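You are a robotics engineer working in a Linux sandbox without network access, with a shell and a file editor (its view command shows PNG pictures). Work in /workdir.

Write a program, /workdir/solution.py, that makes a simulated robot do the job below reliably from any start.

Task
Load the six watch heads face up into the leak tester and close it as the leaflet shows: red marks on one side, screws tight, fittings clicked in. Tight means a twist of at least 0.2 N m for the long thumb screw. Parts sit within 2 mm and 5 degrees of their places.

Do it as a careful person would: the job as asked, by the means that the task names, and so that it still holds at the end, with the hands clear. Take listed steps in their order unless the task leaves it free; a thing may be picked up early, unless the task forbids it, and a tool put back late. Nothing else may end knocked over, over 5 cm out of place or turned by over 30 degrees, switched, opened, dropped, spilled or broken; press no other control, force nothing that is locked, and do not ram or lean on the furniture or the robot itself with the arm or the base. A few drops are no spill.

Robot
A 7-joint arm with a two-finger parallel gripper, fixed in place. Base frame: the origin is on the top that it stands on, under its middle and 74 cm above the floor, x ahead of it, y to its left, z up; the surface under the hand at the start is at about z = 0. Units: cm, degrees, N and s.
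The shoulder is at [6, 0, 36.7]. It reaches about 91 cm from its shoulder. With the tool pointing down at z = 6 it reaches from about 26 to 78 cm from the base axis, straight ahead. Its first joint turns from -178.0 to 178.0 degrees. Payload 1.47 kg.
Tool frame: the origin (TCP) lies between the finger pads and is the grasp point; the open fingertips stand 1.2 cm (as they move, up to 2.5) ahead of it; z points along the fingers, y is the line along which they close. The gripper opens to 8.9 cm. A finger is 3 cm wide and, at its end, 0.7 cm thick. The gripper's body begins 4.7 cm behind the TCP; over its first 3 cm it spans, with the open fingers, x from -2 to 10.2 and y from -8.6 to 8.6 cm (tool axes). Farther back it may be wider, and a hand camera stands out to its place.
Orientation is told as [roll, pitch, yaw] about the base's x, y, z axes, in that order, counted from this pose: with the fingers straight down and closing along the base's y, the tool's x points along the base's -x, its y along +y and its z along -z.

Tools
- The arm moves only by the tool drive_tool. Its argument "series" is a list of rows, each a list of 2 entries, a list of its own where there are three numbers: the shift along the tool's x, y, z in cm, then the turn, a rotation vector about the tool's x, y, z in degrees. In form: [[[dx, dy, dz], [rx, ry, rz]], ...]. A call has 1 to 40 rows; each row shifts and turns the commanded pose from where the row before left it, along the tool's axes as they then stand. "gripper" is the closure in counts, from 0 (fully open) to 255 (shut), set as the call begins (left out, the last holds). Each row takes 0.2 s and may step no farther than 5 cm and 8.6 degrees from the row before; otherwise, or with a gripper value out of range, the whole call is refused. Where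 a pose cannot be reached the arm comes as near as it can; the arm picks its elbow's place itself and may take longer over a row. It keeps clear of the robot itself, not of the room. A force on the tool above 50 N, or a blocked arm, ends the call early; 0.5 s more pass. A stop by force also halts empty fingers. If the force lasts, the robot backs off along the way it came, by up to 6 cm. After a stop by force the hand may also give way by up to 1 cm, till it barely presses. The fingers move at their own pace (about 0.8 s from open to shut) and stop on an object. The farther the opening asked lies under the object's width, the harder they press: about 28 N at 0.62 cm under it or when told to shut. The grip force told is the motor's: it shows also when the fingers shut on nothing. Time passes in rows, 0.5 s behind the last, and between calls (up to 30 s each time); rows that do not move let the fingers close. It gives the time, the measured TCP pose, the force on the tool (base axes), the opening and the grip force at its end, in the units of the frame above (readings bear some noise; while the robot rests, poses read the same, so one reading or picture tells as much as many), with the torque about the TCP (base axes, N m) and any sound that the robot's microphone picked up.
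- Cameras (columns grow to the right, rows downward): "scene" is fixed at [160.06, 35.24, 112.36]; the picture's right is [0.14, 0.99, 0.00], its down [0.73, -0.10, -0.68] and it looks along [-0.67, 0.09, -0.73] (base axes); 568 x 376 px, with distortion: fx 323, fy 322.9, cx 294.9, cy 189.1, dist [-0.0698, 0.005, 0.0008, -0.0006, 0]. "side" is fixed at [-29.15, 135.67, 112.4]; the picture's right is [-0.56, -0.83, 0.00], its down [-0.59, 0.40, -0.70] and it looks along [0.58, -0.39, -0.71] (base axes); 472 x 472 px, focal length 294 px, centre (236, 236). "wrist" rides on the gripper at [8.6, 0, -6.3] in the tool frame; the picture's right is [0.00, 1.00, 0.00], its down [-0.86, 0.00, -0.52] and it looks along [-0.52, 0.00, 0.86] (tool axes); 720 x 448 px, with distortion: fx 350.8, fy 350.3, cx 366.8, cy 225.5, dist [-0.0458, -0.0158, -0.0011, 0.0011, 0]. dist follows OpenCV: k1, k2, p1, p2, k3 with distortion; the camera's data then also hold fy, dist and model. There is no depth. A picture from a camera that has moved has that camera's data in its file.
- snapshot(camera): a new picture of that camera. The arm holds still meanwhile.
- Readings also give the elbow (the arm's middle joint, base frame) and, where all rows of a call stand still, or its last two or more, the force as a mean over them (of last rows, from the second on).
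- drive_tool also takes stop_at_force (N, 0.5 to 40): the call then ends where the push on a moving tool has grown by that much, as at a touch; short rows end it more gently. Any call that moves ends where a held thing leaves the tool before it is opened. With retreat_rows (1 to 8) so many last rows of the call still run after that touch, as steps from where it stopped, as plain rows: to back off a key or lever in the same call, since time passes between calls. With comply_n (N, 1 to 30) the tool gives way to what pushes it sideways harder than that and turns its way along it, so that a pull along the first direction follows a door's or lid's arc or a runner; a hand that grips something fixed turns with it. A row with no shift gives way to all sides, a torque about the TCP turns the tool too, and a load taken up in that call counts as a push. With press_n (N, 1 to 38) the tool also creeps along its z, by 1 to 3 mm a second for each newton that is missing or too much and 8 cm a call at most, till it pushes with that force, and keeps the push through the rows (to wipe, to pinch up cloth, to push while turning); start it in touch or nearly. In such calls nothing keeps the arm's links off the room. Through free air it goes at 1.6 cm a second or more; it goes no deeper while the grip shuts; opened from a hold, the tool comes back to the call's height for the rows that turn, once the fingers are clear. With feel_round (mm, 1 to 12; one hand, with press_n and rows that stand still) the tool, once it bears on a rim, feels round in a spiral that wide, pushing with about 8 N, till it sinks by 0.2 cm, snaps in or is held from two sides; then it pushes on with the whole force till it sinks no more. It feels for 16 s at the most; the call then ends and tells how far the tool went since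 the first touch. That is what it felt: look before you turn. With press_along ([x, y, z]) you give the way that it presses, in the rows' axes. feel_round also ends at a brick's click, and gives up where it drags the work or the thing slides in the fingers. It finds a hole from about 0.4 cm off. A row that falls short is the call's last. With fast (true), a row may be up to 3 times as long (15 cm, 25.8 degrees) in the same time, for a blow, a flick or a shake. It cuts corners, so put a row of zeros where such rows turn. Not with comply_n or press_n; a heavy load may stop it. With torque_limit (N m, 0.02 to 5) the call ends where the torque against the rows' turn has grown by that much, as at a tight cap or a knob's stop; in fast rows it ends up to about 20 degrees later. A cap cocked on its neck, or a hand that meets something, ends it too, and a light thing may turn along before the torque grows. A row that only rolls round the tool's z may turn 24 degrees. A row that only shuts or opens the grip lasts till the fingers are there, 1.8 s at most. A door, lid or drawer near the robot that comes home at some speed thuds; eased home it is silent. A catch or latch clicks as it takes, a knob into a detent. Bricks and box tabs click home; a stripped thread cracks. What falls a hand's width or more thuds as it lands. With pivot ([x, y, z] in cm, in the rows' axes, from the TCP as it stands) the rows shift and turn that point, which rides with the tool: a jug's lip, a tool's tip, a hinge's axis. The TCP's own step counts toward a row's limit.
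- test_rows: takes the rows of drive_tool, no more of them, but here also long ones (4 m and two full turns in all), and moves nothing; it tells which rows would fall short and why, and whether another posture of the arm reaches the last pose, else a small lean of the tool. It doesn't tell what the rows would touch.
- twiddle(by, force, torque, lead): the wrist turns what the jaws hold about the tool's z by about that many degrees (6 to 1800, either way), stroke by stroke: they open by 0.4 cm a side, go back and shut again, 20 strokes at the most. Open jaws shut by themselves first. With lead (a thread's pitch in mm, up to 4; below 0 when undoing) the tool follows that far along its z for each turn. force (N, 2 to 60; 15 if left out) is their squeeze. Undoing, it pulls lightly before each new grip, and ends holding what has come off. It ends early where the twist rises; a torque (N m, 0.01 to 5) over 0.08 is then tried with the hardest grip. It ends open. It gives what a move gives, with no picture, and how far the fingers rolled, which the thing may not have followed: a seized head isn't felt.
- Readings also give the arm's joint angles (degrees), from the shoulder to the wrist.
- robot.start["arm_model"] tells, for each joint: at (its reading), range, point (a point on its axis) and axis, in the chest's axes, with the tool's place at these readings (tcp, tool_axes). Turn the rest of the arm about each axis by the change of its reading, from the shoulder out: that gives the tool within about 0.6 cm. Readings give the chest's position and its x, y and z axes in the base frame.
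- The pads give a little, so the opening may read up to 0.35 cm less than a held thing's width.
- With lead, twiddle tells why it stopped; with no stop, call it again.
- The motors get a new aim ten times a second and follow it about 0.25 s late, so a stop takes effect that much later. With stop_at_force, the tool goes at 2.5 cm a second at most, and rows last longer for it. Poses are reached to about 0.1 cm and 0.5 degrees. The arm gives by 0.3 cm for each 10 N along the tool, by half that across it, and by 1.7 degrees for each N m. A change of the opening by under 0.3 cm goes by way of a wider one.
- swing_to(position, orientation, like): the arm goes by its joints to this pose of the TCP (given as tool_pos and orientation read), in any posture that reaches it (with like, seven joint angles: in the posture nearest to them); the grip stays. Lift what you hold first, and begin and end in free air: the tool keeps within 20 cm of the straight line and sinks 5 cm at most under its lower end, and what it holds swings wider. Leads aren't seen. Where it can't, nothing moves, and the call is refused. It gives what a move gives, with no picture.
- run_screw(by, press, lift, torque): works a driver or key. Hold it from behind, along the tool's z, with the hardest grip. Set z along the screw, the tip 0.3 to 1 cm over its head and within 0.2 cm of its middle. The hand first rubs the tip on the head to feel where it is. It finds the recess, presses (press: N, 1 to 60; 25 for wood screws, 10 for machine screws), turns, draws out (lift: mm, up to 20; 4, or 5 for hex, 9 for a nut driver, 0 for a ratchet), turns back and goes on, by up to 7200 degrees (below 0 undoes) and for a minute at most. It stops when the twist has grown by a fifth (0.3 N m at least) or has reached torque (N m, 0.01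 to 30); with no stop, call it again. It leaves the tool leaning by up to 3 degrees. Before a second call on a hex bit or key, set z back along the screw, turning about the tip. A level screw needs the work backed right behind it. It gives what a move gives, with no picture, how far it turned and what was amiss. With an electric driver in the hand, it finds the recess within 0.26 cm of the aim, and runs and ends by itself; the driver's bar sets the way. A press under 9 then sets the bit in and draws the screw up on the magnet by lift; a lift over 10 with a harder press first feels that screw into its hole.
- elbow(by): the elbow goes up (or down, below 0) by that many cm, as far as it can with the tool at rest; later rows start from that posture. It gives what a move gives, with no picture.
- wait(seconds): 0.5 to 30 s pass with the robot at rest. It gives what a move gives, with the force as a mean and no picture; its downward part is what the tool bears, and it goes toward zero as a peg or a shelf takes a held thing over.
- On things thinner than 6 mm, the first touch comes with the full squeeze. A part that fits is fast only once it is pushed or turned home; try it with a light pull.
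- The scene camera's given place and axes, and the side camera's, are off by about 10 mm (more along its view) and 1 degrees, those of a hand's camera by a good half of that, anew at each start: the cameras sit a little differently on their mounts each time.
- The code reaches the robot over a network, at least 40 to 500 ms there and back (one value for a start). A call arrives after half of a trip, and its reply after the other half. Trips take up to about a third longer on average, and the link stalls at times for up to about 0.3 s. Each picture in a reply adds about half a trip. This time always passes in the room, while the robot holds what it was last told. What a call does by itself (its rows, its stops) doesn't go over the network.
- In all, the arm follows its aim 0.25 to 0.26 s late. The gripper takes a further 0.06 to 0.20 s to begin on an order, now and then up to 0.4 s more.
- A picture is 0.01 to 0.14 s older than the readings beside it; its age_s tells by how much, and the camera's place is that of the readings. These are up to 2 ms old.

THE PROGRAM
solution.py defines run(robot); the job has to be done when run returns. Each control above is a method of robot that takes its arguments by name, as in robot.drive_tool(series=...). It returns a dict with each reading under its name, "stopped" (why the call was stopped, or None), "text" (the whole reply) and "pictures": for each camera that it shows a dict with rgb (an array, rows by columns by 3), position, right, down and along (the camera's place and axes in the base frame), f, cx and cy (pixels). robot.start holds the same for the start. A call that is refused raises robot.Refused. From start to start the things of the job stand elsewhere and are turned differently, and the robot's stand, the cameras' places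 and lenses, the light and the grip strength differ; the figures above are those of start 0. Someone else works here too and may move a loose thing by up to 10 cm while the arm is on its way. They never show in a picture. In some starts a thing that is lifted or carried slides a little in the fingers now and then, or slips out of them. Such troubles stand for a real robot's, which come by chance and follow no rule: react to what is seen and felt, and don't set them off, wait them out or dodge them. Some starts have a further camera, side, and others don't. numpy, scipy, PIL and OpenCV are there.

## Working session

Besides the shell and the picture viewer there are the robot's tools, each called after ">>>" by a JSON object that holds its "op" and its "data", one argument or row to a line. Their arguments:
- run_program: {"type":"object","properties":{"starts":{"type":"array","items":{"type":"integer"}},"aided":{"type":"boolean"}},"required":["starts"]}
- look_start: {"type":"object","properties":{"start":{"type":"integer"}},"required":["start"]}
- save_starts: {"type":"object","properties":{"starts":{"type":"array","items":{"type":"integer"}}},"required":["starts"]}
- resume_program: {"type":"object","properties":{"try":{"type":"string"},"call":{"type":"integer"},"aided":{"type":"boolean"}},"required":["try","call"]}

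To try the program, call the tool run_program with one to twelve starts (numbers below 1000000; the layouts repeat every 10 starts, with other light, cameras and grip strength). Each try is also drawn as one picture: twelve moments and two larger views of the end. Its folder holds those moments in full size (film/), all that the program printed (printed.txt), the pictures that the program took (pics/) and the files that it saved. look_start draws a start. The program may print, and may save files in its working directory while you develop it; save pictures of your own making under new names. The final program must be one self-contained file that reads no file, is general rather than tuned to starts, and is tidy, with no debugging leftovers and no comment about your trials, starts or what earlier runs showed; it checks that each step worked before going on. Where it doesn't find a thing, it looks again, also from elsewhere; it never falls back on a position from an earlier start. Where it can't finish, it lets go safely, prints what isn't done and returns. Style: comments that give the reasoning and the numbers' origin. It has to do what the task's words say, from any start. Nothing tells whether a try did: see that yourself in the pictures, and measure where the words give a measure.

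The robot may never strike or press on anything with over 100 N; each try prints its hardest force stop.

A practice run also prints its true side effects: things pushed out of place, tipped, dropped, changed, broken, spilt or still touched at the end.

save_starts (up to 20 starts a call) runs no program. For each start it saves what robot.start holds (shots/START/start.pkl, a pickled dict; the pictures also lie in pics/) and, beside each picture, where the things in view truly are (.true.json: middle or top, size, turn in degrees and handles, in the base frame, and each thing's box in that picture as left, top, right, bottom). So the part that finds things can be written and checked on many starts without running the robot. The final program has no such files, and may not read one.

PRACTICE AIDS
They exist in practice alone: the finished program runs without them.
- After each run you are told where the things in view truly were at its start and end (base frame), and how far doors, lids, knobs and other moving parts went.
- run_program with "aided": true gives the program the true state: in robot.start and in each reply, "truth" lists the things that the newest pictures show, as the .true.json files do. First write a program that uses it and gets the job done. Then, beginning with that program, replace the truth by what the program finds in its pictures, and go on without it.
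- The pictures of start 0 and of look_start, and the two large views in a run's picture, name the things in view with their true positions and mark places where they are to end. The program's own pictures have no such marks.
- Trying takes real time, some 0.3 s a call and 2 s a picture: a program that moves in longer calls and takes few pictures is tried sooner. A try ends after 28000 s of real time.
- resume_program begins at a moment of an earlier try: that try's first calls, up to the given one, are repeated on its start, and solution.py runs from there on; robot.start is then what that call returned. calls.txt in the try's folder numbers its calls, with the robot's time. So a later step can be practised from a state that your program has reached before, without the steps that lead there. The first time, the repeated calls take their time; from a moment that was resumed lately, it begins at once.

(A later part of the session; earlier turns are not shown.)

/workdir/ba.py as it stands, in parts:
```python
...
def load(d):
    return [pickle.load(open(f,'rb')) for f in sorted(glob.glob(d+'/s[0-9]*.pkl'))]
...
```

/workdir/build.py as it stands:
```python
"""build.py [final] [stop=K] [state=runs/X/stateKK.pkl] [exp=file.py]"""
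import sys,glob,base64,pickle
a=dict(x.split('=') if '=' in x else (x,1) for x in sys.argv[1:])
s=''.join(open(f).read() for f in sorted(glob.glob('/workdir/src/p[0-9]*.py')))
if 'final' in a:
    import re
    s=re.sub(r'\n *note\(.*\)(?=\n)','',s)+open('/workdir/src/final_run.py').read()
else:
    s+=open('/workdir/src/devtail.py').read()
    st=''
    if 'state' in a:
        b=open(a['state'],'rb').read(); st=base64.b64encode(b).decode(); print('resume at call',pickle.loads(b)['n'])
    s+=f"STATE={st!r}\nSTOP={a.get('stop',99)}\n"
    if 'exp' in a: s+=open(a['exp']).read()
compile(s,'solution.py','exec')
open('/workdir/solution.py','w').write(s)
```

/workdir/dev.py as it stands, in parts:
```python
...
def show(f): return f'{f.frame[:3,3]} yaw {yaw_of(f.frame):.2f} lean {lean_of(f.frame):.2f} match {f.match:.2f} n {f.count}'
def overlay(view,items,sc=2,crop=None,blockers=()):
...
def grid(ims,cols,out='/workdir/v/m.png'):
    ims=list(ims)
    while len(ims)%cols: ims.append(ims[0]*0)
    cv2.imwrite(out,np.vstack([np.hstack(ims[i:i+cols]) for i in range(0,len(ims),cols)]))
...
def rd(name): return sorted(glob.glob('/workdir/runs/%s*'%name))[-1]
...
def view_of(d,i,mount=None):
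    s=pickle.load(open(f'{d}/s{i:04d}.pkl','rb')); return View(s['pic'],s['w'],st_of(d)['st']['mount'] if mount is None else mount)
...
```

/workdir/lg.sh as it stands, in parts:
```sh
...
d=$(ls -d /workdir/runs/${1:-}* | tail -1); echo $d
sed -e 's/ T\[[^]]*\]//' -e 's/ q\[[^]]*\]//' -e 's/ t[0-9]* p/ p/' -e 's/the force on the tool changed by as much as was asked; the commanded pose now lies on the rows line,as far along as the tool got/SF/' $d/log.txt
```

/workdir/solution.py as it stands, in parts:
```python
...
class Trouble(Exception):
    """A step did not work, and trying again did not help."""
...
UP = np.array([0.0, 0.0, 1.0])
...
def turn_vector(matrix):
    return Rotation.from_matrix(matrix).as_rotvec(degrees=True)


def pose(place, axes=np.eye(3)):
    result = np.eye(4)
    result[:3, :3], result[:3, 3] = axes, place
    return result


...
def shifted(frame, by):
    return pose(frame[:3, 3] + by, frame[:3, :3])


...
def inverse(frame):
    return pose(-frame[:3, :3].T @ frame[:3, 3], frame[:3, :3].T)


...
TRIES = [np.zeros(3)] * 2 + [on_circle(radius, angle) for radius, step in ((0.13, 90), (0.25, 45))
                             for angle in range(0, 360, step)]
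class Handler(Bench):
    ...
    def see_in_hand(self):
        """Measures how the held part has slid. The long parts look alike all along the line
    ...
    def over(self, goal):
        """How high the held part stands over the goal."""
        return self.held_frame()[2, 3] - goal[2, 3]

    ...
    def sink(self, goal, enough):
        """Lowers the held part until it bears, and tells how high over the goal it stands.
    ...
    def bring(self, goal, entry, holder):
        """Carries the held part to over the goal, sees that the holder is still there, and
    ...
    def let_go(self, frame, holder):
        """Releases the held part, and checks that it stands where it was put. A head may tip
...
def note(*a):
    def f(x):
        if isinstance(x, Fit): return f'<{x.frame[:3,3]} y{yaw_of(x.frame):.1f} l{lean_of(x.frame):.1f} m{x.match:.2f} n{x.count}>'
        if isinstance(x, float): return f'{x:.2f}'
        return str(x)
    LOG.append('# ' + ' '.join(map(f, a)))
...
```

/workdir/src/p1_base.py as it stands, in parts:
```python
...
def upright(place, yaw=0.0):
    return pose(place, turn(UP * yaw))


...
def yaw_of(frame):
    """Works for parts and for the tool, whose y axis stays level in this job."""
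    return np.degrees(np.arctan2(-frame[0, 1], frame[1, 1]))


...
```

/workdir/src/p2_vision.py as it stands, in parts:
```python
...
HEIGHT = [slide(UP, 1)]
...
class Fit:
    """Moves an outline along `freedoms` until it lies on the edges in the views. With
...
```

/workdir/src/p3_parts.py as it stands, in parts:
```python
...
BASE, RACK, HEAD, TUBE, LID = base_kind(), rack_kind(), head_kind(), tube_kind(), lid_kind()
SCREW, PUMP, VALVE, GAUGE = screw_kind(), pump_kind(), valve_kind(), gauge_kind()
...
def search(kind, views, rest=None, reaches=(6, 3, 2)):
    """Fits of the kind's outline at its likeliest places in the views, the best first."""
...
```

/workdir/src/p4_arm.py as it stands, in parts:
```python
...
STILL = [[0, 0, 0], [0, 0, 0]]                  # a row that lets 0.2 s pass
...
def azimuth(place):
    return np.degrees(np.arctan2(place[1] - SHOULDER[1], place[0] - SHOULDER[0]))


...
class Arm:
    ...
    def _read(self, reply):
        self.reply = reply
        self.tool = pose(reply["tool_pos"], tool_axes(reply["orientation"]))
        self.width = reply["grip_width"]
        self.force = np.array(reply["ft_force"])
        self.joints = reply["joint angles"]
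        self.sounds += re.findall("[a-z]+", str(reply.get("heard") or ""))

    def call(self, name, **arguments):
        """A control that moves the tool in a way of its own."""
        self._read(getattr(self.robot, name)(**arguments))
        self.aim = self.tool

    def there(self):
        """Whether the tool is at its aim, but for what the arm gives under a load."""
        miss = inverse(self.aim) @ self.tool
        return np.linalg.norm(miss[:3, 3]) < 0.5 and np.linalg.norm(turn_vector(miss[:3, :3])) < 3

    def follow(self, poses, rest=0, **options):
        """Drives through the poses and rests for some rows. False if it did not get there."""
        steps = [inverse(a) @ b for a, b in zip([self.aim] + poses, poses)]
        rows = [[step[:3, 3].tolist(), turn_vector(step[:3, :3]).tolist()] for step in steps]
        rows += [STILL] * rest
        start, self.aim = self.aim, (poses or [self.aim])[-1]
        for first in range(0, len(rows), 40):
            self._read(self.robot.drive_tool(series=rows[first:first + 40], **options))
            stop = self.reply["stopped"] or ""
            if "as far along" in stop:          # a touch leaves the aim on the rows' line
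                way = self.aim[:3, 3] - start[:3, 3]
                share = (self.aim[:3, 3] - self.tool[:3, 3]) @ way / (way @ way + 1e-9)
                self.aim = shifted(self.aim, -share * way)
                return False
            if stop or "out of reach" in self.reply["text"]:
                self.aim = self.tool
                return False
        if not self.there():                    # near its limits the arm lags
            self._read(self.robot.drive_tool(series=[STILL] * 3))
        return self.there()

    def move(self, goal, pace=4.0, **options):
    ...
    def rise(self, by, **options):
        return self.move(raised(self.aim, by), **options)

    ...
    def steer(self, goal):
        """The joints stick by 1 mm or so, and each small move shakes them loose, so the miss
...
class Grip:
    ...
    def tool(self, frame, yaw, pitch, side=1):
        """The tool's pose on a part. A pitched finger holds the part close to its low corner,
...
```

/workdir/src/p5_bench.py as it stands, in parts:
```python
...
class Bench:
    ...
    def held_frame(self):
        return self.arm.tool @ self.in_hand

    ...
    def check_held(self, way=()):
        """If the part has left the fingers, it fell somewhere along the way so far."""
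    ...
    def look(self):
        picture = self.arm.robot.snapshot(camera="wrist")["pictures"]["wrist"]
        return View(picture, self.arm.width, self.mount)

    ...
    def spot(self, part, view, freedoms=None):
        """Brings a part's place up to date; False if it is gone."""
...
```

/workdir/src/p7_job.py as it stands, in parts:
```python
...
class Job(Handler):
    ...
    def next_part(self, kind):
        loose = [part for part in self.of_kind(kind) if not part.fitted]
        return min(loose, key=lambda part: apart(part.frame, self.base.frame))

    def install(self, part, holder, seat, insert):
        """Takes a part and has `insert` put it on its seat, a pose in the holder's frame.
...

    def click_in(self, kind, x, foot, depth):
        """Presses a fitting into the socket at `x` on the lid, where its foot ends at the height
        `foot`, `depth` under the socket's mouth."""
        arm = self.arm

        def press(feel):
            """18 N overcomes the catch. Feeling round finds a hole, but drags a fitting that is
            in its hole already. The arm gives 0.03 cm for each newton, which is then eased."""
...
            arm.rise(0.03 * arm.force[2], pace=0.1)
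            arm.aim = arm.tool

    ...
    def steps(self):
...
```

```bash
            arm.call("drive_tool", series=[STILL] * 10, press_n=18,
                     press_along=(-arm.tool[2, :3]).tolist(), **({"feel_round": 3} if feel else {}))
            arm.rise(0.03 * arm.force[2], pace=0.1)
            arm.aim = arm.tool

        def insert(goal):
            goal = self.bring(goal, depth, self.lid)
            arm.sounds.clear()
            for offset in TRIES[:6]:
                self.steer(shifted(goal, offset + UP * (depth + 0.35)))
                height = self.sink(goal, 0.3)
                for _ in range(3):
                    if "snap" not in arm.sounds:
                        press(feel=height > 0.3)
                    height = self.over(goal)
                    fast = not arm.rise(0.6, pace=0.1, stop_at_force=4)     # a light pull
                    self.check_held()
                    note("pulled", height, self.held_frame()[:3, 3] - goal[:3, 3], fast, arm.sounds)
                    if fast and ("snap" in arm.sounds or height < 0.1):
                        return self.let_go(goal, self.lid)
                    if not fast:
                        break
                arm.sounds.clear()
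                arm.rise(1, pace=0.2, stop_at_force=10)
                self.see_in_hand()
            raise Trouble(f"the {kind.name} does not click in")

        self.spot(self.lid, self.look())
        self.install(self.next_part(kind), self.lid, pose((x, 0, foot)), insert)

    def steps(self):
        """The leaflet's steps. The pump goes into the socket with the black collar and the
        valve into the one with the red collar, beside the red mark."""
        return [("finding the tester", self.find_base),
                ("finding the parts", self.survey),
                ("the lower rack and its three heads", lambda: self.load_rack(FLOOR)),
                ("the upper rack and its three heads", lambda: self.load_rack(FLOOR + RACK_STEP)),
                ("the tube", self.put_tube),
                ("the lid", self.put_lid),
                ("putting in the screws", self.put_screws),
                ("tightening the screws", self.tighten),
                ("the pump", lambda: self.click_in(PUMP, 4, 1.85, 0.75)),
                ("the bleed valve", lambda: self.click_in(VALVE, -4, 1.85, 0.75)),
                ("the gauge", lambda: self.click_in(GAUGE, 0, 2.3, 0.9))]

    def withdraw(self):
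        """Leaves nothing in the hand, and the hand clear. A part that cannot be put back is
        lowered until it bears, and let go there."""
        if self.held:
            try:
                self.put_back()
            except Trouble:
                if self.arm.width > 0.2:
                    self.arm.rise(-self.held_frame()[2, 3], pace=0.3, stop_at_force=4)
                self.release(self.held.kind)
        self.arm.rise(10, rest=1)


E
cat > src/final_run.py <<'E'
def run(robot):
    job = Job(robot)
    steps = job.steps()
    try:
        while steps:
            steps[0][1]()
            steps.pop(0)
    except (Trouble, robot.Refused) as trouble:
        print(f"Stopped: {trouble}.")
    job.withdraw()
    if steps:
        print("Not done: " + "; ".join(name for name, _ in steps) + ".")
    else:
        print("The leak tester is loaded and closed.")
E
python3 - <<'E'
def sub(f,a,b):
    s=open(f).read(); assert s.count(a)==1,(f,a,s.count(a)); open(f,'w').write(s.replace(a,b))
f='/workdir/src/devtail.py'
sub(f,"""note('=== STEP', k, steps[k][0].__name__, getattr(steps[k][1], 'name', '') if len(steps[k]) > 1 else '', 'call', job.arm.robot.n)
            steps[k][0](*steps[k][1:])""","""note('=== STEP', k, steps[k][0], 'call', job.arm.robot.n)
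            steps[k][1]()""")
sub(f,"""        experiment(job)
    except""","""        experiment(job)
        if STOP >= len(steps): job.withdraw(); job.look(); print('ALL DONE', [l for l in LOG if 'LOST' in l or 'SLIP' in l or 'UNTW' in l].__len__())
    except""")
sub(f,"job.look(); job.arm.rise(12, rest=1); job.look()","job.look(); job.withdraw(); job.look()")
sub(f,"""        if isinstance(v, list): return [plain(x) for x in v]""","""        if isinstance(v, list): return [plain(x) for x in v]""")
f='/workdir/build.py'
sub(f,"""    s=re.sub(r'\\n *note\\(.*\\)(?=\\n)','',s)""","""    s=re.sub(r'\\n *note\\(.*\\)(?=\\n)','',s)+open('/workdir/src/final_run.py').read()""")
sub(f,"""\\nNOTURN={a.get('noturn',0)}""","")
E
python3 build.py final && awk 'length>99' solution.py; python3 -m pyflakes solution.py 2>&1 | head; python3 build.py; grep -h 'as far along' runs/00*/log.txt runs/01[0-2]*/log.txt 2>/dev/null | head -1 | cut -c1-400
```

```text
        self.shunned = []                       # closing directions in which the fingers met something
                     press_along=(-arm.tool[2, :3]).tolist(), **({"feel_round": 3} if feel else {}))
python3.13: No module named pyflakes
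32 drive {series: 15,stop_at_force: 5} t79 p[33.95,-36.03,4.4] o[0.0,-0.2,109.3] F[0.1,0.2,-0.3] T[0.06,-0.01,-0.02] w1.59 q[-45,32,-6,130,10,19,11] joints allow a turn about the tools z of: [200.0,-240.0] | stopped in row 15: the force on the tool changed by as much as was asked; the commanded pose now lies on the rows line,as far along as the tool got
```

```bash
cd /workdir && python3 - <<'E'
def sub(f,a,b):
    s=open(f).read(); assert s.count(a)==1,(f,a,s.count(a)); open(f,'w').write(s.replace(a,b))
f='src/p4_arm.py'
sub(f,'''    def there(self):
        """Whether the tool is at its aim, but for what the arm gives under a load."""
        miss = inverse(self.aim) @ self.tool
        return np.linalg.norm(miss[:3, 3]) < 0.5 and np.linalg.norm(turn_vector(miss[:3, :3])) < 3
''','''    def miss(self):
        """How far the tool is from its aim, with 4 degrees counting as 1 cm."""
        miss = inverse(self.aim) @ self.tool
        return max(np.linalg.norm(miss[:3, 3]), np.linalg.norm(turn_vector(miss[:3, :3])) / 4)
''')
sub(f,'''        if not self.there():                    # near its limits the arm lags
            self._read(self.robot.drive_tool(series=[STILL] * 3))
        return self.there()
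''','''        if self.miss() > 0.5:                   # near its limits the arm lags
            self._read(self.robot.drive_tool(series=[STILL] * 3))
        return self.miss() < 0.8
''')
f='src/p5_bench.py'
sub(f,"# closing directions in which the fingers met something","# closing directions that did not work")
f='src/p7_job.py'
s=open(f).read()
a=s.index('    def click_in('); b=s.index('    def steps(')
s=s[:a]+'''    def press(self, feel):
        """Pushes the held fitting down with 18 N, which overcomes its catch. The arm gives
        0.03 cm for each newton, so rising by that much takes the push off again."""
        arm = self.arm
        arm.call("drive_tool", series=[STILL] * 10, press_n=18,
                 press_along=(-arm.tool[2, :3]).tolist(), **({"feel_round": 3} if feel else {}))
        arm.rise(0.03 * arm.force[2], pace=0.1)
        arm.aim = arm.tool

    def click_in(self, kind, x, foot, depth):
        """Presses a fitting into the socket at `x` on the lid, where its foot ends at the height
        `foot`, `depth` under the socket's mouth. It is in when it withstands a light pull."""
        arm = self.arm

        def insert(goal):
            goal = self.bring(goal, depth, self.lid)
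            for offset in TRIES[:6]:
                arm.sounds.clear()
                self.steer(shifted(goal, offset + UP * (depth + 0.35)))
                self.sink(goal, 0.3)
                for _ in range(2):
                    if "snap" not in arm.sounds:
                        # Feeling round finds the hole, but drags the tester once it is found.
                        self.press(feel=self.over(goal) > 0.3)
                home = "snap" in arm.sounds or self.over(goal) < 0.15
                note("pressed", self.held_frame()[:3, 3] - goal[:3, 3], arm.sounds)
                arm.rise(depth + 0.8, pace=0.1, stop_at_force=4)
                self.check_held()
                if home and arm.reply["stopped"]:
                    return self.let_go(goal, self.lid)
                self.see_in_hand()
            raise Trouble(f"the {kind.name} does not click in")

        self.spot(self.lid, self.look())
        self.install(self.next_part(kind), self.lid, pose((x, 0, foot)), insert)

'''+s[b:]
open(f,'w').write(s)
E
python3 build.py final && awk 'length>100' solution.py; python3 build.py
```

```text
(no output)
```

>>> {"op": "run_program", "data": {
  "starts": [22,27,24,23],
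  "aided": true
}}

```text
start 22: the program ran to its end; ended at 1548 s after 574 calls; force stops 3, the hardest at 66 N; side effects: none; picture: runs/019_start22/film.png
truly, at the start (base frame, cm): round watch rack middle [0.7, -46.5, 1.8], turned 1.0 degrees; round watch rack middle [15.1, -46.3, 1.8], turned 1.0 degrees; clear chamber tube middle [15.9, -31.7, 3.1], turned 1.0 degrees; blue chamber lid middle [0.3, -31.9, 2.2], turned 1.0 degrees; sealed watch head middle [51.7, -50.8, 1.5], turned 68.0 degrees; sealed watch head middle [59.2, -51.1, 1.5], turned 91.0 degrees; sealed watch head middle [66.7, -51.4, 1.5], turned 114.0 degrees; sealed watch head middle [52.0, -43.8, 1.5], turned 137.0 degrees; sealed watch head middle [59.5, -44.1, 1.5], turned 160.0 degrees; sealed watch head middle [67.0, -44.4, 1.5], turned -177.0 degrees; long thumb screw middle [51.8, -29.0, 4.4], turned -2.0 degrees; long thumb screw middle [57.4, -29.3, 4.4], turned -2.0 degrees; long thumb screw middle [63.0, -29.5, 4.4], turned -2.0 degrees; long thumb screw middle [68.6, -29.8, 4.4], turned -2.0 degrees; pressure gauge middle [59.9, -36.4, 2.4], turned -2.0 degrees; red bleed valve middle [52.4, -36.1, 2.3], turned -2.0 degrees
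truly, at the end (base frame, cm): round watch rack middle [34.0, -36.1, 4.2], turned 0.0 degrees; round watch rack middle [33.9, -36.1, 2.4], turned 0.0 degrees; clear chamber tube middle [33.9, -36.0, 3.7], turned 2.0 degrees; blue chamber lid middle [33.9, -36.1, 7.2], turned 0.0 degrees; sealed watch head middle [31.4, -37.6, 2.0], turned -2.0 degrees; sealed watch head middle [34.0, -33.3, 3.8], turned 51.0 degrees; sealed watch head middle [36.5, -37.6, 3.8], turned 113.0 degrees; sealed watch head middle [34.0, -33.3, 2.0], turned 111.0 degrees; sealed watch head middle [36.5, -37.5, 2.0], turned 170.0 degrees; sealed watch head middle [31.5, -37.7, 3.8], turned 119.0 degrees; long thumb screw middle [39.2, -30.6, 5.2], turned -5.0 degrees; long thumb screw middle [28.5, -41.5, 5.2], turned -101.0 degrees; long thumb screw middle [39.3, -41.4, 5.2], turned -48.0 degrees; long thumb screw middle [28.4, -30.7, 5.2], turned -52.0 degrees; pressure gauge middle [59.9, -36.4, 2.4], turned -2.0 degrees; red bleed valve middle [29.9, -36.1, 8.9], turned -53.0 degrees
# === STEP 10 the gauge call 556 ~~~~~~^^^^^^
  File "solution.py", line 860, in travel
    raise Trouble("the hand was stopped on its way")
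<run_path>.Trouble: the hand was stopped on its way

start 27: the program ran to its end; ended at 1325 s after 488 calls; force stops 0; side effects: none; picture: runs/019_start27/film.png
truly, at the start (base frame, cm): round watch rack middle [76.0, -9.8, 1.8], turned 139.0 degrees; round watch rack middle [65.1, -0.4, 1.8], turned 139.0 degrees; clear chamber tube middle [54.8, -10.9, 3.1], turned 139.0 degrees; blue chamber lid middle [66.6, -21.0, 2.2], turned 139.0 degrees; sealed watch head middle [40.7, 31.8, 1.5], turned -155.0 degrees; sealed watch head middle [35.4, 37.1, 1.5], turned -132.0 degrees; sealed watch head middle [30.1, 42.4, 1.5], turned -109.0 degrees; sealed watch head middle [35.7, 26.8, 1.5], turned -86.0 degrees; sealed watch head middle [30.4, 32.2, 1.5], turned -63.0 degrees; sealed watch head middle [25.1, 37.5, 1.5], turned -40.0 degrees; long thumb screw middle [26.0, 15.8, 4.4], turned 135.0 degrees; long thumb screw middle [22.0, 19.8, 4.4], turned 135.0 degrees; long thumb screw middle [18.0, 23.7, 4.4], turned 135.0 degrees; long thumb screw middle [14.1, 27.7, 4.4], turned 135.0 degrees; pressure gauge middle [25.0, 26.7, 2.4], turned 135.0 degrees; red bleed valve middle [30.3, 21.4, 2.3], turned 135.0 degrees
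truly, at the end (base frame, cm): round watch rack middle [43.9, 7.0, 4.2], turned 135.0 degrees; round watch rack middle [43.8, 7.0, 2.4], turned 135.0 degrees; clear chamber tube middle [43.9, 7.1, 3.7], turned 175.0 degrees; blue chamber lid middle [43.9, 7.1, 7.2], turned 135.0 degrees; sealed watch head middle [41.8, 5.0, 2.0], turned -139.0 degrees; long thumb screw middle [36.2, 7.1, 5.2], turned 115.0 degrees; long thumb screw middle [51.5, 7.0, 5.2], turned 13.0 degrees; long thumb screw middle [43.9, 14.7, 5.2], turned 76.0 degrees; long thumb screw middle [43.8, -0.6, 5.2], turned 41.0 degrees; pressure gauge middle [43.9, 7.1, 9.5], turned 59.0 degrees; red bleed valve middle [46.7, 4.2, 8.8], turned 61.0 degrees; black hand pump middle [41.1, 9.9, 11.4], turned 80.0 degrees; leak tester base middle [43.8, 7.0, 1.2], turned 135.0 degrees; leak tester leaflet middle [31.4, -22.5, 13.3], turned 150.0 degrees; fittings board middle [28.1, 29.9, 3.2], turned 135.0 degrees; chamber parts board middle [65.5, -11.0, 0.3], turned 139.0 degrees
ALL DONE 0

start 24: the program ran to its end; ended at 1343 s after 487 calls; force stops 0; side effects: none; picture: runs/019_start24/film.png
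truly, at the start (base frame, cm): round watch rack middle [87.1, 0.7, 1.8], turned 179.0 degrees; round watch rack middle [72.7, 0.8, 1.8], turned 179.0 degrees; clear chamber tube middle [71.6, -13.8, 3.1], turned 179.0 degrees; blue chamber lid middle [87.2, -13.9, 2.2], turned 179.0 degrees; sealed watch head middle [35.4, 6.2, 1.5], turned -114.0 degrees; sealed watch head middle [27.9, 6.7, 1.5], turned -91.0 degrees; sealed watch head middle [20.4, 7.2, 1.5], turned -68.0 degrees; sealed watch head middle [34.9, -0.8, 1.5], turned -45.0 degrees; sealed watch head middle [27.4, -0.3, 1.5], turned -22.0 degrees; sealed watch head middle [19.9, 0.2, 1.5], turned 1.0 degrees; long thumb screw middle [34.9, -15.5, 4.4], turned 176.0 degrees; long thumb screw middle [29.3, -15.1, 4.4], turned 176.0 degrees; long thumb screw middle [23.7, -14.8, 4.4], turned 176.0 degrees; long thumb screw middle [18.1, -14.4, 4.4], turned 176.0 degrees; pressure gauge middle [26.9, -8.0, 2.4], turned 176.0 degrees; red bleed valve middle [34.4, -8.4, 2.3], turned 176.0 degrees
truly, at the end (base frame, cm): round watch rack middle [51.0, -9.0, 4.2], turned 180.0 degrees; round watch rack middle [51.0, -9.0, 2.4], turned -180.0 degrees; clear chamber tube middle [51.0, -9.1, 3.7], turned -171.0 degrees; blue chamber lid middle [51.0, -9.1, 7.2], turned -180.0 degrees; sealed watch head middle [51.0, -11.9, 2.0], turned 177.0 degrees; sealed watch head middle [48.5, -7.5, 3.8], turned -111.0 degrees; sealed watch head middle [53.5, -7.6, 3.8], turned 143.0 degrees; sealed watch head middle [48.5, -7.5, 2.0], turned -54.0 degrees; sealed watch head middle [53.5, -7.6, 2.0], turned 9.0 degrees; sealed watch head middle [51.0, -11.8, 3.8], turned -79.0 degrees; long thumb screw middle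 [45.6, -14.4, 5.2], turned -169.0 degrees; long thumb screw middle [56.3, -3.6, 5.2], turned 134.0 degrees; long thumb screw middle [45.5, -3.6, 5.2], turned -177.0 degrees; long thumb screw middle [56.4, -14.4, 5.2], turned 171.0 degrees; pressure gauge middle [51.0, -9.1, 9.5], turned 176.0 degrees; red bleed valve middle [55.0, -9.1, 8.9], turned -134.0 degrees
ALL DONE 0

start 23: the program ran to its end; ended at 1406 s after 528 calls; force stops 0; side effects: none; picture: runs/019_start23/film.png
truly, at the start (base frame, cm): round watch rack middle [86.7, 3.6, 1.8], turned 179.0 degrees; round watch rack middle [72.3, 3.9, 1.8], turned 179.0 degrees; clear chamber tube middle [71.0, -10.6, 3.1], turned 179.0 degrees; blue chamber lid middle [86.6, -11.0, 2.2], turned 179.0 degrees; sealed watch head middle [35.0, 5.2, 1.5], turned -110.0 degrees; sealed watch head middle [27.5, 5.2, 1.5], turned -87.0 degrees; sealed watch head middle [20.0, 5.2, 1.5], turned -64.0 degrees; sealed watch head middle [35.0, -1.8, 1.5], turned -41.0 degrees; sealed watch head middle [27.5, -1.8, 1.5], turned -18.0 degrees; sealed watch head middle [20.0, -1.8, 1.5], turned 5.0 degrees; long thumb screw middle [35.9, -16.5, 4.4], turned -180.0 degrees; long thumb screw middle [30.3, -16.5, 4.4], turned -180.0 degrees; long thumb screw middle [24.7, -16.5, 4.4], turned -180.0 degrees; long thumb screw middle [19.1, -16.5, 4.4], turned -180.0 degrees; pressure gauge middle [27.5, -9.5, 2.4], turned -180.0 degrees; red bleed valve middle [35.0, -9.5, 2.3], turned -180.0 degrees
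truly, at the end (base frame, cm): round watch rack middle [51.0, -9.0, 4.2], turned -179.0 degrees; round watch rack middle [51.0, -9.0, 2.4], turned -178.0 degrees; clear chamber tube middle [51.1, -9.0, 3.7], turned 179.0 degrees; blue chamber lid middle [51.0, -9.0, 7.2], turned -180.0 degrees; sealed watch head middle [51.1, -11.8, 2.0], turned -178.0 degrees; sealed watch head middle [48.5, -7.6, 3.8], turned -96.0 degrees; sealed watch head middle [48.5, -7.7, 2.0], turned -48.0 degrees; long thumb screw middle [45.6, -14.4, 5.2], turned -164.0 degrees; long thumb screw middle [56.4, -3.6, 5.2], turned 142.0 degrees; long thumb screw middle [45.6, -3.6, 5.2], turned -179.0 degrees; long thumb screw middle [56.4, -14.4, 5.2], turned 155.0 degrees; pressure gauge middle [51.1, -9.0, 9.6], turned -140.0 degrees; red bleed valve middle [55.0, -8.9, 8.9], turned -122.0 degrees; black hand pump middle [47.0, -9.0, 11.4], turned -159.0 degrees; leak tester base middle [51.0, -9.0, 1.2], turned -180.0 degrees; leak tester leaflet middle [56.3, -37.4, 13.3], turned 170.0 degrees
ALL DONE 2
```

```bash
cd /workdir; sed -n '/STEP 9/,$p' runs/019_start22/log.txt | sed -e 's/ T\[[^]]*\]//' -e 's/ t[0-9]* p/ p/' | cut -c1-330 | tail -60; grep -n 'stops so far' runs/019_start22/log.txt | head -1 | cut -c1-400
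```

```text
559 elbow {by: 20} p[29.37,-1.69,11.18] o[0.2,-20.0,-90.1] F[0.1,-0.4,0.2] w8.87 q[-16,-10,22,172,-41,25,-46] OOR: row 1
560 snap
#T black hand pump [37.9, -36.1, 11.4] yaw -22.0 tilt 0 z [7.4, 15.3]
# spot pressure gauge <[29.67 -1.64  0.8 ] y-0.0 l0.0 m0.02 n96> [ 0.2  -0.01  0.  ]
# spot pressure gauge <[29.76 -1.79  0.8 ] y-0.0 l0.0 m0.05 n96> [ 0.28 -0.17  0.  ]
# LOST pressure gauge
561 drive {n1,g109} p[29.37,-1.69,11.18] o[0.2,-20.0,-90.1] F[-0.1,-0.6,-0.1] w5.08 q[-16,-10,22,172,-41,25,-46] 
562 drive {n3} p[29.43,-1.74,13.59] o[0.2,-20.0,-90.1] F[-0.1,0.1,-0.8] w5.08 q[-9,-19,18,173,-28,30,-56] 
563 drive {n3,g0} p[29.39,-1.76,17.71] o[-0.1,-19.9,-89.9] F[-0.6,-0.2,-0.6] w8.88 q[-3,-30,16,173,-18,42,-66] 
564 drive {n13} p[33.77,7.87,16.42] o[-0.1,-15.1,-114.0] F[-0.8,0.7,0.2] w8.88 q[-4,-9,27,156,-9,44,-37] 
565 elbow {by: 20} p[33.77,7.84,16.42] o[-0.1,-15.0,-113.9] F[0.0,0.2,0.5] w8.88 q[-4,-10,27,156,-9,44,-37] OOR: row 1
566 snap
# hunt pressure gauge [29.47 -1.63  0.8 ] <[-2.98  3.11  4.79] y-0.3 l22.1 m0.52 n96> <[ 1.38 -0.03  4.68] y0.2 l6.6 m0.59 n75> <[ 21.35 -12.61   1.86] y1.1 l15.0 m0.45 n96>
567 drive {n24} p[29.76,12.74,16.14] o[-2.3,-13.3,-106.9] F[-0.9,-0.7,-0.3] w8.88 q[63,-13,-32,158,-19,46,-26] stops so far: 1,the hardest at 66 N | stopped in row 5: the force on the tool passed its limit at 66 N (the readings are from after the stop); the commanded pose is now the measured one
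# UNTWIST [63.2, -12.9, -32.1, 158.2, -19.1, 46.2, -25.5]
568 drive {n5} p[29.63,12.64,35.8] o[-1.6,-14.2,-106.3] F[0.0,-4.7,-2.0] w8.88 q[62,-34,-22,138,-17,87,-26] stops so far: 1,the hardest at 66 N
569 swing {} p[31.18,13.21,36.16] o[0.4,-11.3,-113.3] F[-0.7,-2.2,0.9] w8.88 q[57,-32,-20,138,-16,84,-22] stops so far: 2,the hardest at 66 N | stopped: the force on the tool passed its limit at 50 N (the readings are from after the stop); the commanded pose is now the measured one
570 drive {n23} p[30.41,13.55,35.65] o[-2.0,-9.0,-115.1] F[-0.3,-1.3,-0.2] w8.88 q[57,-34,-20,139,-13,82,-21] stops so far: 3,the hardest at 66 N | stopped in row 4: the force on the tool passed its limit at 57 N (the readings are from after the stop); the commanded pose is now the measured one
Traceback (most recent call last):
  File "solution.py", line 1224, in install
    self.take(part, holder.frame @ seat)
    ~~~~~~~~~^^^^^^^^^^^^^^^^^^^^^^^^^^^
  File "solution.py", line 1085, in take
    self.reach_for(part, grasp)
    ~~~~~~~~~~~~~~^^^^^^^^^^^^^
  File "solution.py", line 1073, in reach_for
    raise Lost(part, [part.frame[:3, 3]])
<run_path>.Lost: the pressure gauge keeps getting away

During handling of the above exception, another exception occurred:

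Traceback (most recent call last):
  File "solution.py", line 1480, in run
    steps[k][1]()
    ~~~~~~~~~~~^^
  File "solution.py", line 1401, in <lambda>
    ("the gauge", lambda: self.click_in(GAUGE, 0, 2.3, 0.9))]
                          ~~~~~~~~~~~~~^^^^^^^^^^^^^^^^^^^^
  File "solution.py", line 1386, in click_in
    self.install(self.next_part(kind), self.lid, pose((x, 0, foot)), insert)
    ~~~~~~~~~~~~^^^^^^^^^^^^^^^^^^^^^^^^^^^^^^^^^^^^^^^^^^^^^^^^^^^^^^^^^^^^
  File "solution.py", line 1234, in install
    part.frame, part.fitted = self.hunt(part.kind, lost.places, part), False
                              ~~~~~~~~~^^^^^^^^^^^^^^^^^^^^^^^^^^^^^^
  File "solution.py", line 966, in hunt
    views = self.views_of(fits[0].frame[:3, 3], 22) or views
            ~~~~~~~~~~~~~^^^^^^^^^^^^^^^^^^^^^^^^^^
  File "solution.py", line 890, in views_of
    views.append(self.look_from(tool))
                 ~~~~~~~~~~~~~~^^^^^^
  File "solution.py", line 878, in look_from
    self.travel(tool)
    ~~~~~~~~~~~^^^^^^
  File "solution.py", line 860, in travel
    raise Trouble("the hand was stopped on its way")
<run_path>.Trouble: the hand was stopped on its way

571 snap
572 drive {n4} p[30.43,13.58,45.53] o[-1.5,-9.4,-114.4] F[-1.3,-4.9,-2.1] w8.88 q[58,-33,-18,122,-12,98,-22] stops so far: 3,the hardest at 66 N
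573 snap
848:567 drive {n24} t1541 p[29.76,12.74,16.14] o[-2.3,-13.3,-106.9] F[-0.9,-0.7,-0.3] T[0.02,-0.02,0.0] w8.88 q[63,-13,-32,158,-19,46,-26] stops so far: 1,the hardest at 66 N | stopped in row 5: the force on the tool passed its limit at 66 N (the readings are from after the stop); the commanded pose is now the measured one
```

View /workdir/runs/019_start22/film.png

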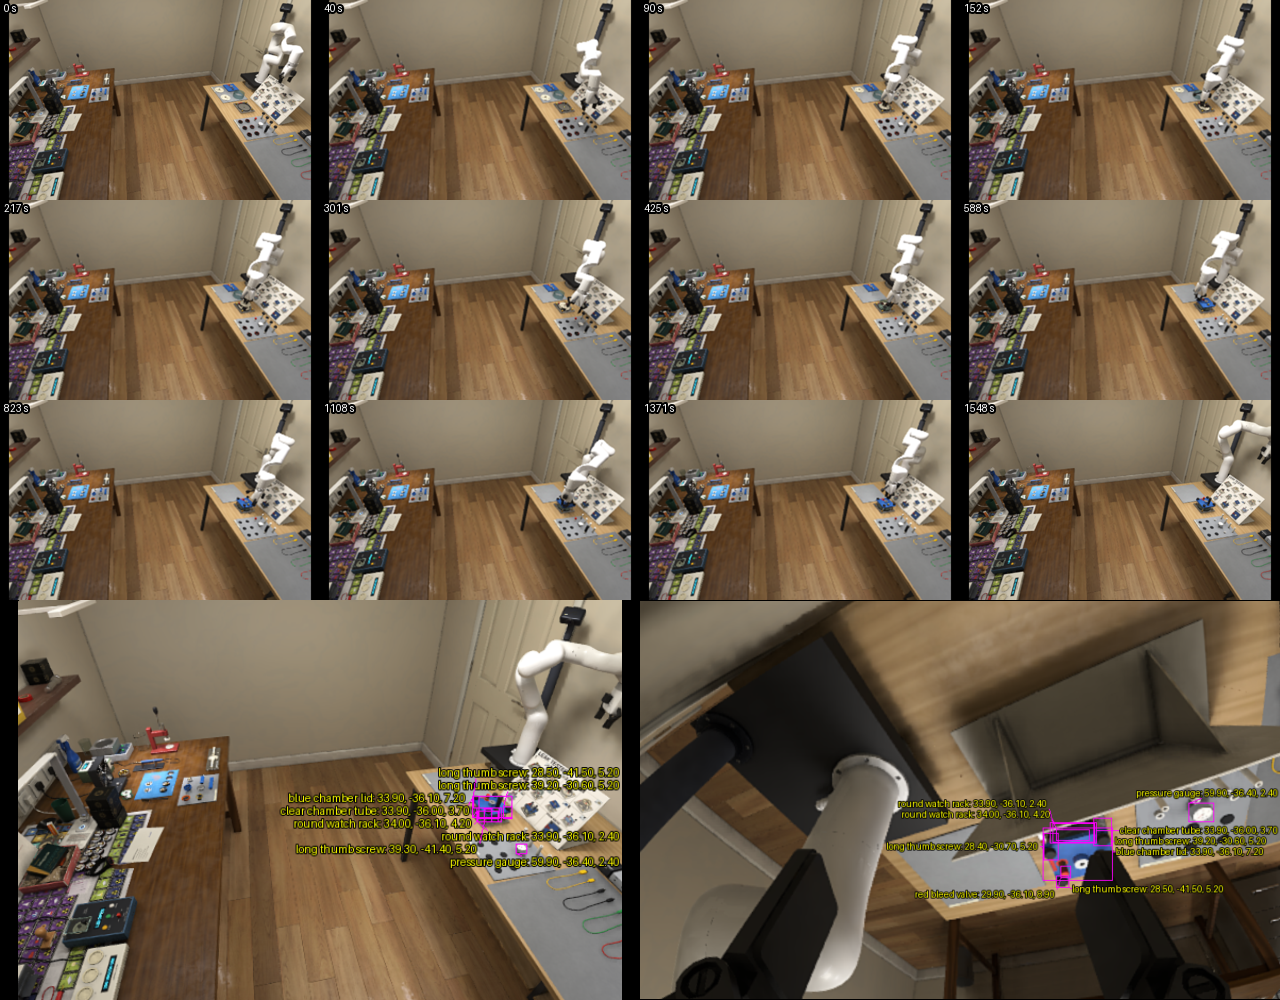

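```bash
cd /workdir && grep -hE 'survey|calibrated|glimpse' runs/019_start2*/log.txt | cut -c1-150; cat > t13.py <<'E'
from dev import *
d=rd('019_start22')
L=open(d+'/log.txt').read().split('# === STEP ')[2]
ns=[int(x) for x in re.findall(r'\n(\d+) snap',L)]; print(ns)
vs=[view_of(d,n) for n in ns]
for f in search(GAUGE,vs): print(show(f))
grid([overlay(v,[(GAUGE.outline,upright((29.47,-1.63,.8))),(GAUGE.outline,upright((59.9,-36.4,.8)))],sc=1) for v in vs[:4]],2)
E
python3 t13.py
```

```text
# glimpse <[ 34.68 -35.97   0.  ] y-0.2 l0.0 m0.89 n223>
# glimpse <[ 34.63 -36.41   0.  ] y-0.2 l0.0 m0.95 n332>
# calibrated <[ 33.97 -36.04   0.  ] y0.2 l0.0 m0.96 n1887>
# survey watch rack 0.93 0.92
# survey watch head 1.00 1.00 0.99 0.99 0.99 0.83
# survey chamber tube 0.88
# survey lid 0.85
# survey thumb screw 1.00 1.00 1.00 1.00
# survey hand pump 0.96
# survey bleed valve 0.73
# survey pressure gauge 0.89
# glimpse <[51.44 -9.85  0.  ] y179.5 l0.0 m0.91 n287>
# glimpse <[51.17 -9.85  0.  ] y179.8 l0.0 m0.90 n331> <[ 72.34 -11.84   0.  ] y-91.5 l0.0 m0.31 n202>
# calibrated <[51.   -8.96  0.  ] y-179.9 l0.0 m0.96 n1877>
# survey watch rack 0.94 0.91
# survey watch head 1.00 0.99 0.99 0.99 0.99 0.99
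# survey chamber tube 0.92
# survey lid 0.95
# survey thumb screw 1.00 1.00 1.00 0.99
# survey hand pump 0.97
# survey bleed valve 0.89
# survey pressure gauge 0.82
# glimpse <[51.8  -8.72  0.  ] y179.7 l0.0 m0.93 n260>
# glimpse <[51.82 -9.35  0.  ] y180.0 l0.0 m0.92 n332> <[ 74.06 -14.59   0.  ] y85.3 l0.0 m0.33 n162>
# calibrated <[50.98 -8.98  0.  ] y179.9 l0.0 m0.97 n1867>
# survey watch rack 0.90 0.90
# survey watch head 1.00 0.99 0.99 0.98 0.98 0.95
# survey chamber tube 0.89
# survey lid 0.95
# survey thumb screw 1.00 1.00 1.00 1.00
# survey hand pump 0.96
# survey bleed valve 0.90
# survey pressure gauge 0.89
# glimpse
# glimpse
# glimpse
# glimpse <[44.03  6.55  0.  ] y135.6 l0.0 m0.53 n303> <[ 76.96 -10.89   0.  ] y-126.2 l0.0 m0.15 n256>
# glimpse <[43.97  6.8   0.  ] y136.1 l0.0 m0.49 n300> <[ 77.36 -10.57   0.  ] y105.9 l0.0 m0.19 n183>
# calibrated <[43.84  7.1   0.  ] y135.1 l0.0 m0.95 n1853>
# survey watch rack 0.93 0.89
# survey watch head 1.00 1.00 0.99 0.99 0.99 0.99
# survey chamber tube 0.78
# survey lid 0.90
# survey thumb screw 1.00 1.00 1.00 0.99
# survey hand pump 0.94
# survey bleed valve 0.96
# survey pressure gauge 0.90
[23, 25, 28, 30]
[29.473 -1.627  0.8  ] yaw -0.00 lean 0.00 match 0.89 n 19
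[ 59.833 -36.449   0.8  ] yaw -0.00 lean 0.00 match 0.85 n 261
[ 84.771 -34.749   0.8  ] yaw -0.00 lean 0.00 match 0.26 n 96
[ 49.095 -19.04    0.8  ] yaw -0.00 lean 0.00 match 0.20 n 85
[57.396 -6.331  0.8  ] yaw -0.00 lean 0.00 match 0.17 n 86
```

View /workdir/v/m.png

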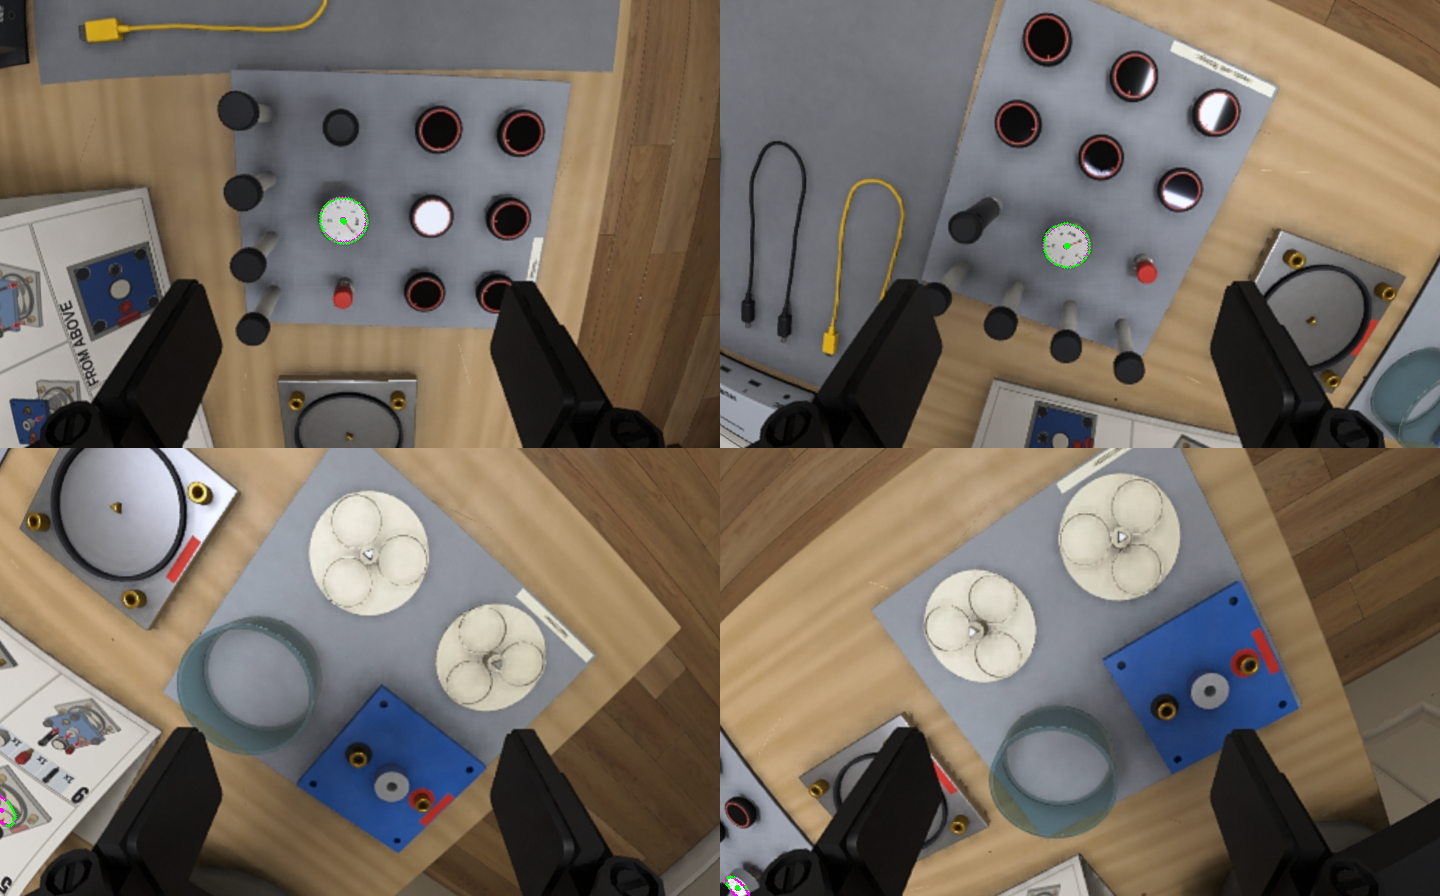

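```bash
cd /workdir && cat > t13.py <<'E'
from dev import *
for d in sorted(glob.glob('runs/01[3689]_*')):
    L=open(d+'/log.txt').read().split('# === STEP ')
    if not L[1].startswith('0 '): continue
    ns=[int(x) for x in re.findall(r'\n(\d+) snap',L[1])]
    for n in ns:
        v=view_of(d,n,np.eye(4))
        if v.tool[2,3]<33: continue
        fs=search(BASE,[v],reaches=(10,6,3,2))[:2]
        g=[Fit(BASE.outline,f.frame,[v],BASE.freedoms+HEIGHT,(6,3,2)) for f in fs]
        o=[max([(f.match*f.count/(f.count+20),azimuth(f.frame[:3,3])-azimuth(v.tool[:3,3])) for f in search(k,[v])],default=(0,0)) for k in (HEAD,LID)]
        print(d[5:],n,*[f'{f.frame[:2,3].round(0)} y{yaw_of(f.frame):.0f} {f.match:.2f}->{h.match:.2f} n{h.count} |' for f,h in zip(fs,g)],np.round(o,2).tolist())
E
python3 t13.py
```

```text
013_start0 3 [52. -9.] y-180 0.90->0.92 n251 | [[0.64, 37.81], [0.16, 35.07]]
013_start3 3 [51. -8.] y180 0.96->0.97 n264 | [[0.82, -0.32], [0.16, -23.68]]
013_start4 3 [52. -9.] y179 0.61->0.98 n302 | [[0.56, 24.99], [0.21, 40.83]]
013_start5 3 [ 36. -27.] y90 0.91->0.92 n112 | [[0.84, -2.76], [0.12, -13.59]]
013_start6 3 [52. -9.] y-180 0.84->0.95 n259 | [86.  2.] y21 0.24->0.25 n118 | [[0.6, -13.03], [0.12, -8.93]]
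013_start7 3 [44.  7.] y135 0.94->0.94 n300 | [[0.81, 27.94], [0.73, -33.09]]
016_start0 3 [52. -9.] y-180 0.91->0.94 n250 | [[0.67, 37.79], [0.17, 35.05]]
016_start3 3 [51. -8.] y180 0.97->0.98 n263 | [[0.78, -7.62], [0.18, -23.76]]
016_start5 3 [ 36. -27.] y98 0.68->0.70 n111 | [[0.87, -3.74], [0.13, -2.64]]
016_start7 3 [44.  7.] y135 0.94->0.94 n300 | [[0.83, 27.92], [0.78, -33.07]]
016_start8 3 [ 51. -10.] y-180 0.72->0.97 n332 | [ 73. -12.] y-89 0.33->0.35 n206 | [[0.58, 25.47], [0.16, 23.95]]
016_start9 3 [51. -9.] y-180 0.95->0.96 n311 | [[0.58, 2.36], [0.13, 14.86]]
018_start20 3 [ 51. -10.] y-179 0.51->0.97 n299 | [86.  2.] y-93 0.28->0.27 n146 | [[0.58, 34.85], [0.19, 32.26]]
018_start21 3 [ 34. -36.] y-0 1.00->0.96 n205 | [[0.0, 0.0], [0.77, -5.04]]
018_start22 3 [ 35. -36.] y-0 0.85->0.90 n222 | [[0.74, -20.16], [0.13, -23.92]]
018_start23 3 [ 51. -10.] y180 0.91->0.96 n286 | [[0.77, -6.8], [0.14, -20.15]]
018_start24 3 [52. -9.] y180 0.93->0.93 n259 | [[0.75, -11.65], [0.14, -21.79]]
018_start25 3 [ 36. -26.] y90 0.96->0.97 n303 | [[0.85, 25.26], [0.15, -39.94]]
018_start26 3 [ 51. -10.] y-180 0.67->0.90 n303 | [[0.65, -7.33], [0.13, 9.14]]
018_start27 3 [[0.69, -28.24], [0.12, -26.04]]
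018_start27 5 [[0.74, -27.38], [0.11, -28.86]]
018_start27 7 [45.  6.] y162 0.35->0.37 n149 | [[0.73, 10.95], [0.11, -49.41]]
019_start22 4 [ 35. -36.] y-0 0.89->0.89 n221 | [[0.77, -20.13], [0.14, -19.6]]
019_start22 7 [ 35. -36.] y-0 0.95->0.96 n332 | [[0.77, 3.56], [0.18, 11.6]]
019_start23 4 [ 51. -10.] y180 0.91->0.96 n285 | [[0.81, -6.76], [0.18, -20.1]]
019_start23 7 [ 51. -10.] y180 0.90->0.92 n331 | [ 72. -12.] y-92 0.31->0.31 n201 | [[0.76, 7.37], [0.16, 22.13]]
019_start24 4 [52. -9.] y180 0.93->0.93 n260 | [[0.75, -11.64], [0.13, -21.78]]
019_start24 7 [52. -9.] y180 0.92->0.95 n332 | [ 74. -15.] y85 0.33->0.33 n163 | [[0.73, 21.68], [0.18, 20.46]]
019_start27 4 [[0.74, -27.61], [0.12, -25.86]]
019_start27 7 [[0.73, 10.99], [0.11, 10.72]]
019_start27 10 [[0.73, -38.85], [0.2, 54.22]]
019_start27 13 [44.  7.] y136 0.53->0.97 n302 | [ 77. -11.] y-126 0.15->0.32 n288 | [[0.7, 18.22], [0.28, -43.94]]
019_start27 16 [44.  7.] y136 0.49->0.98 n299 | [ 77. -11.] y106 0.19->0.14 n192 | [[0.65, 33.23], [0.62, -29.45]]
```

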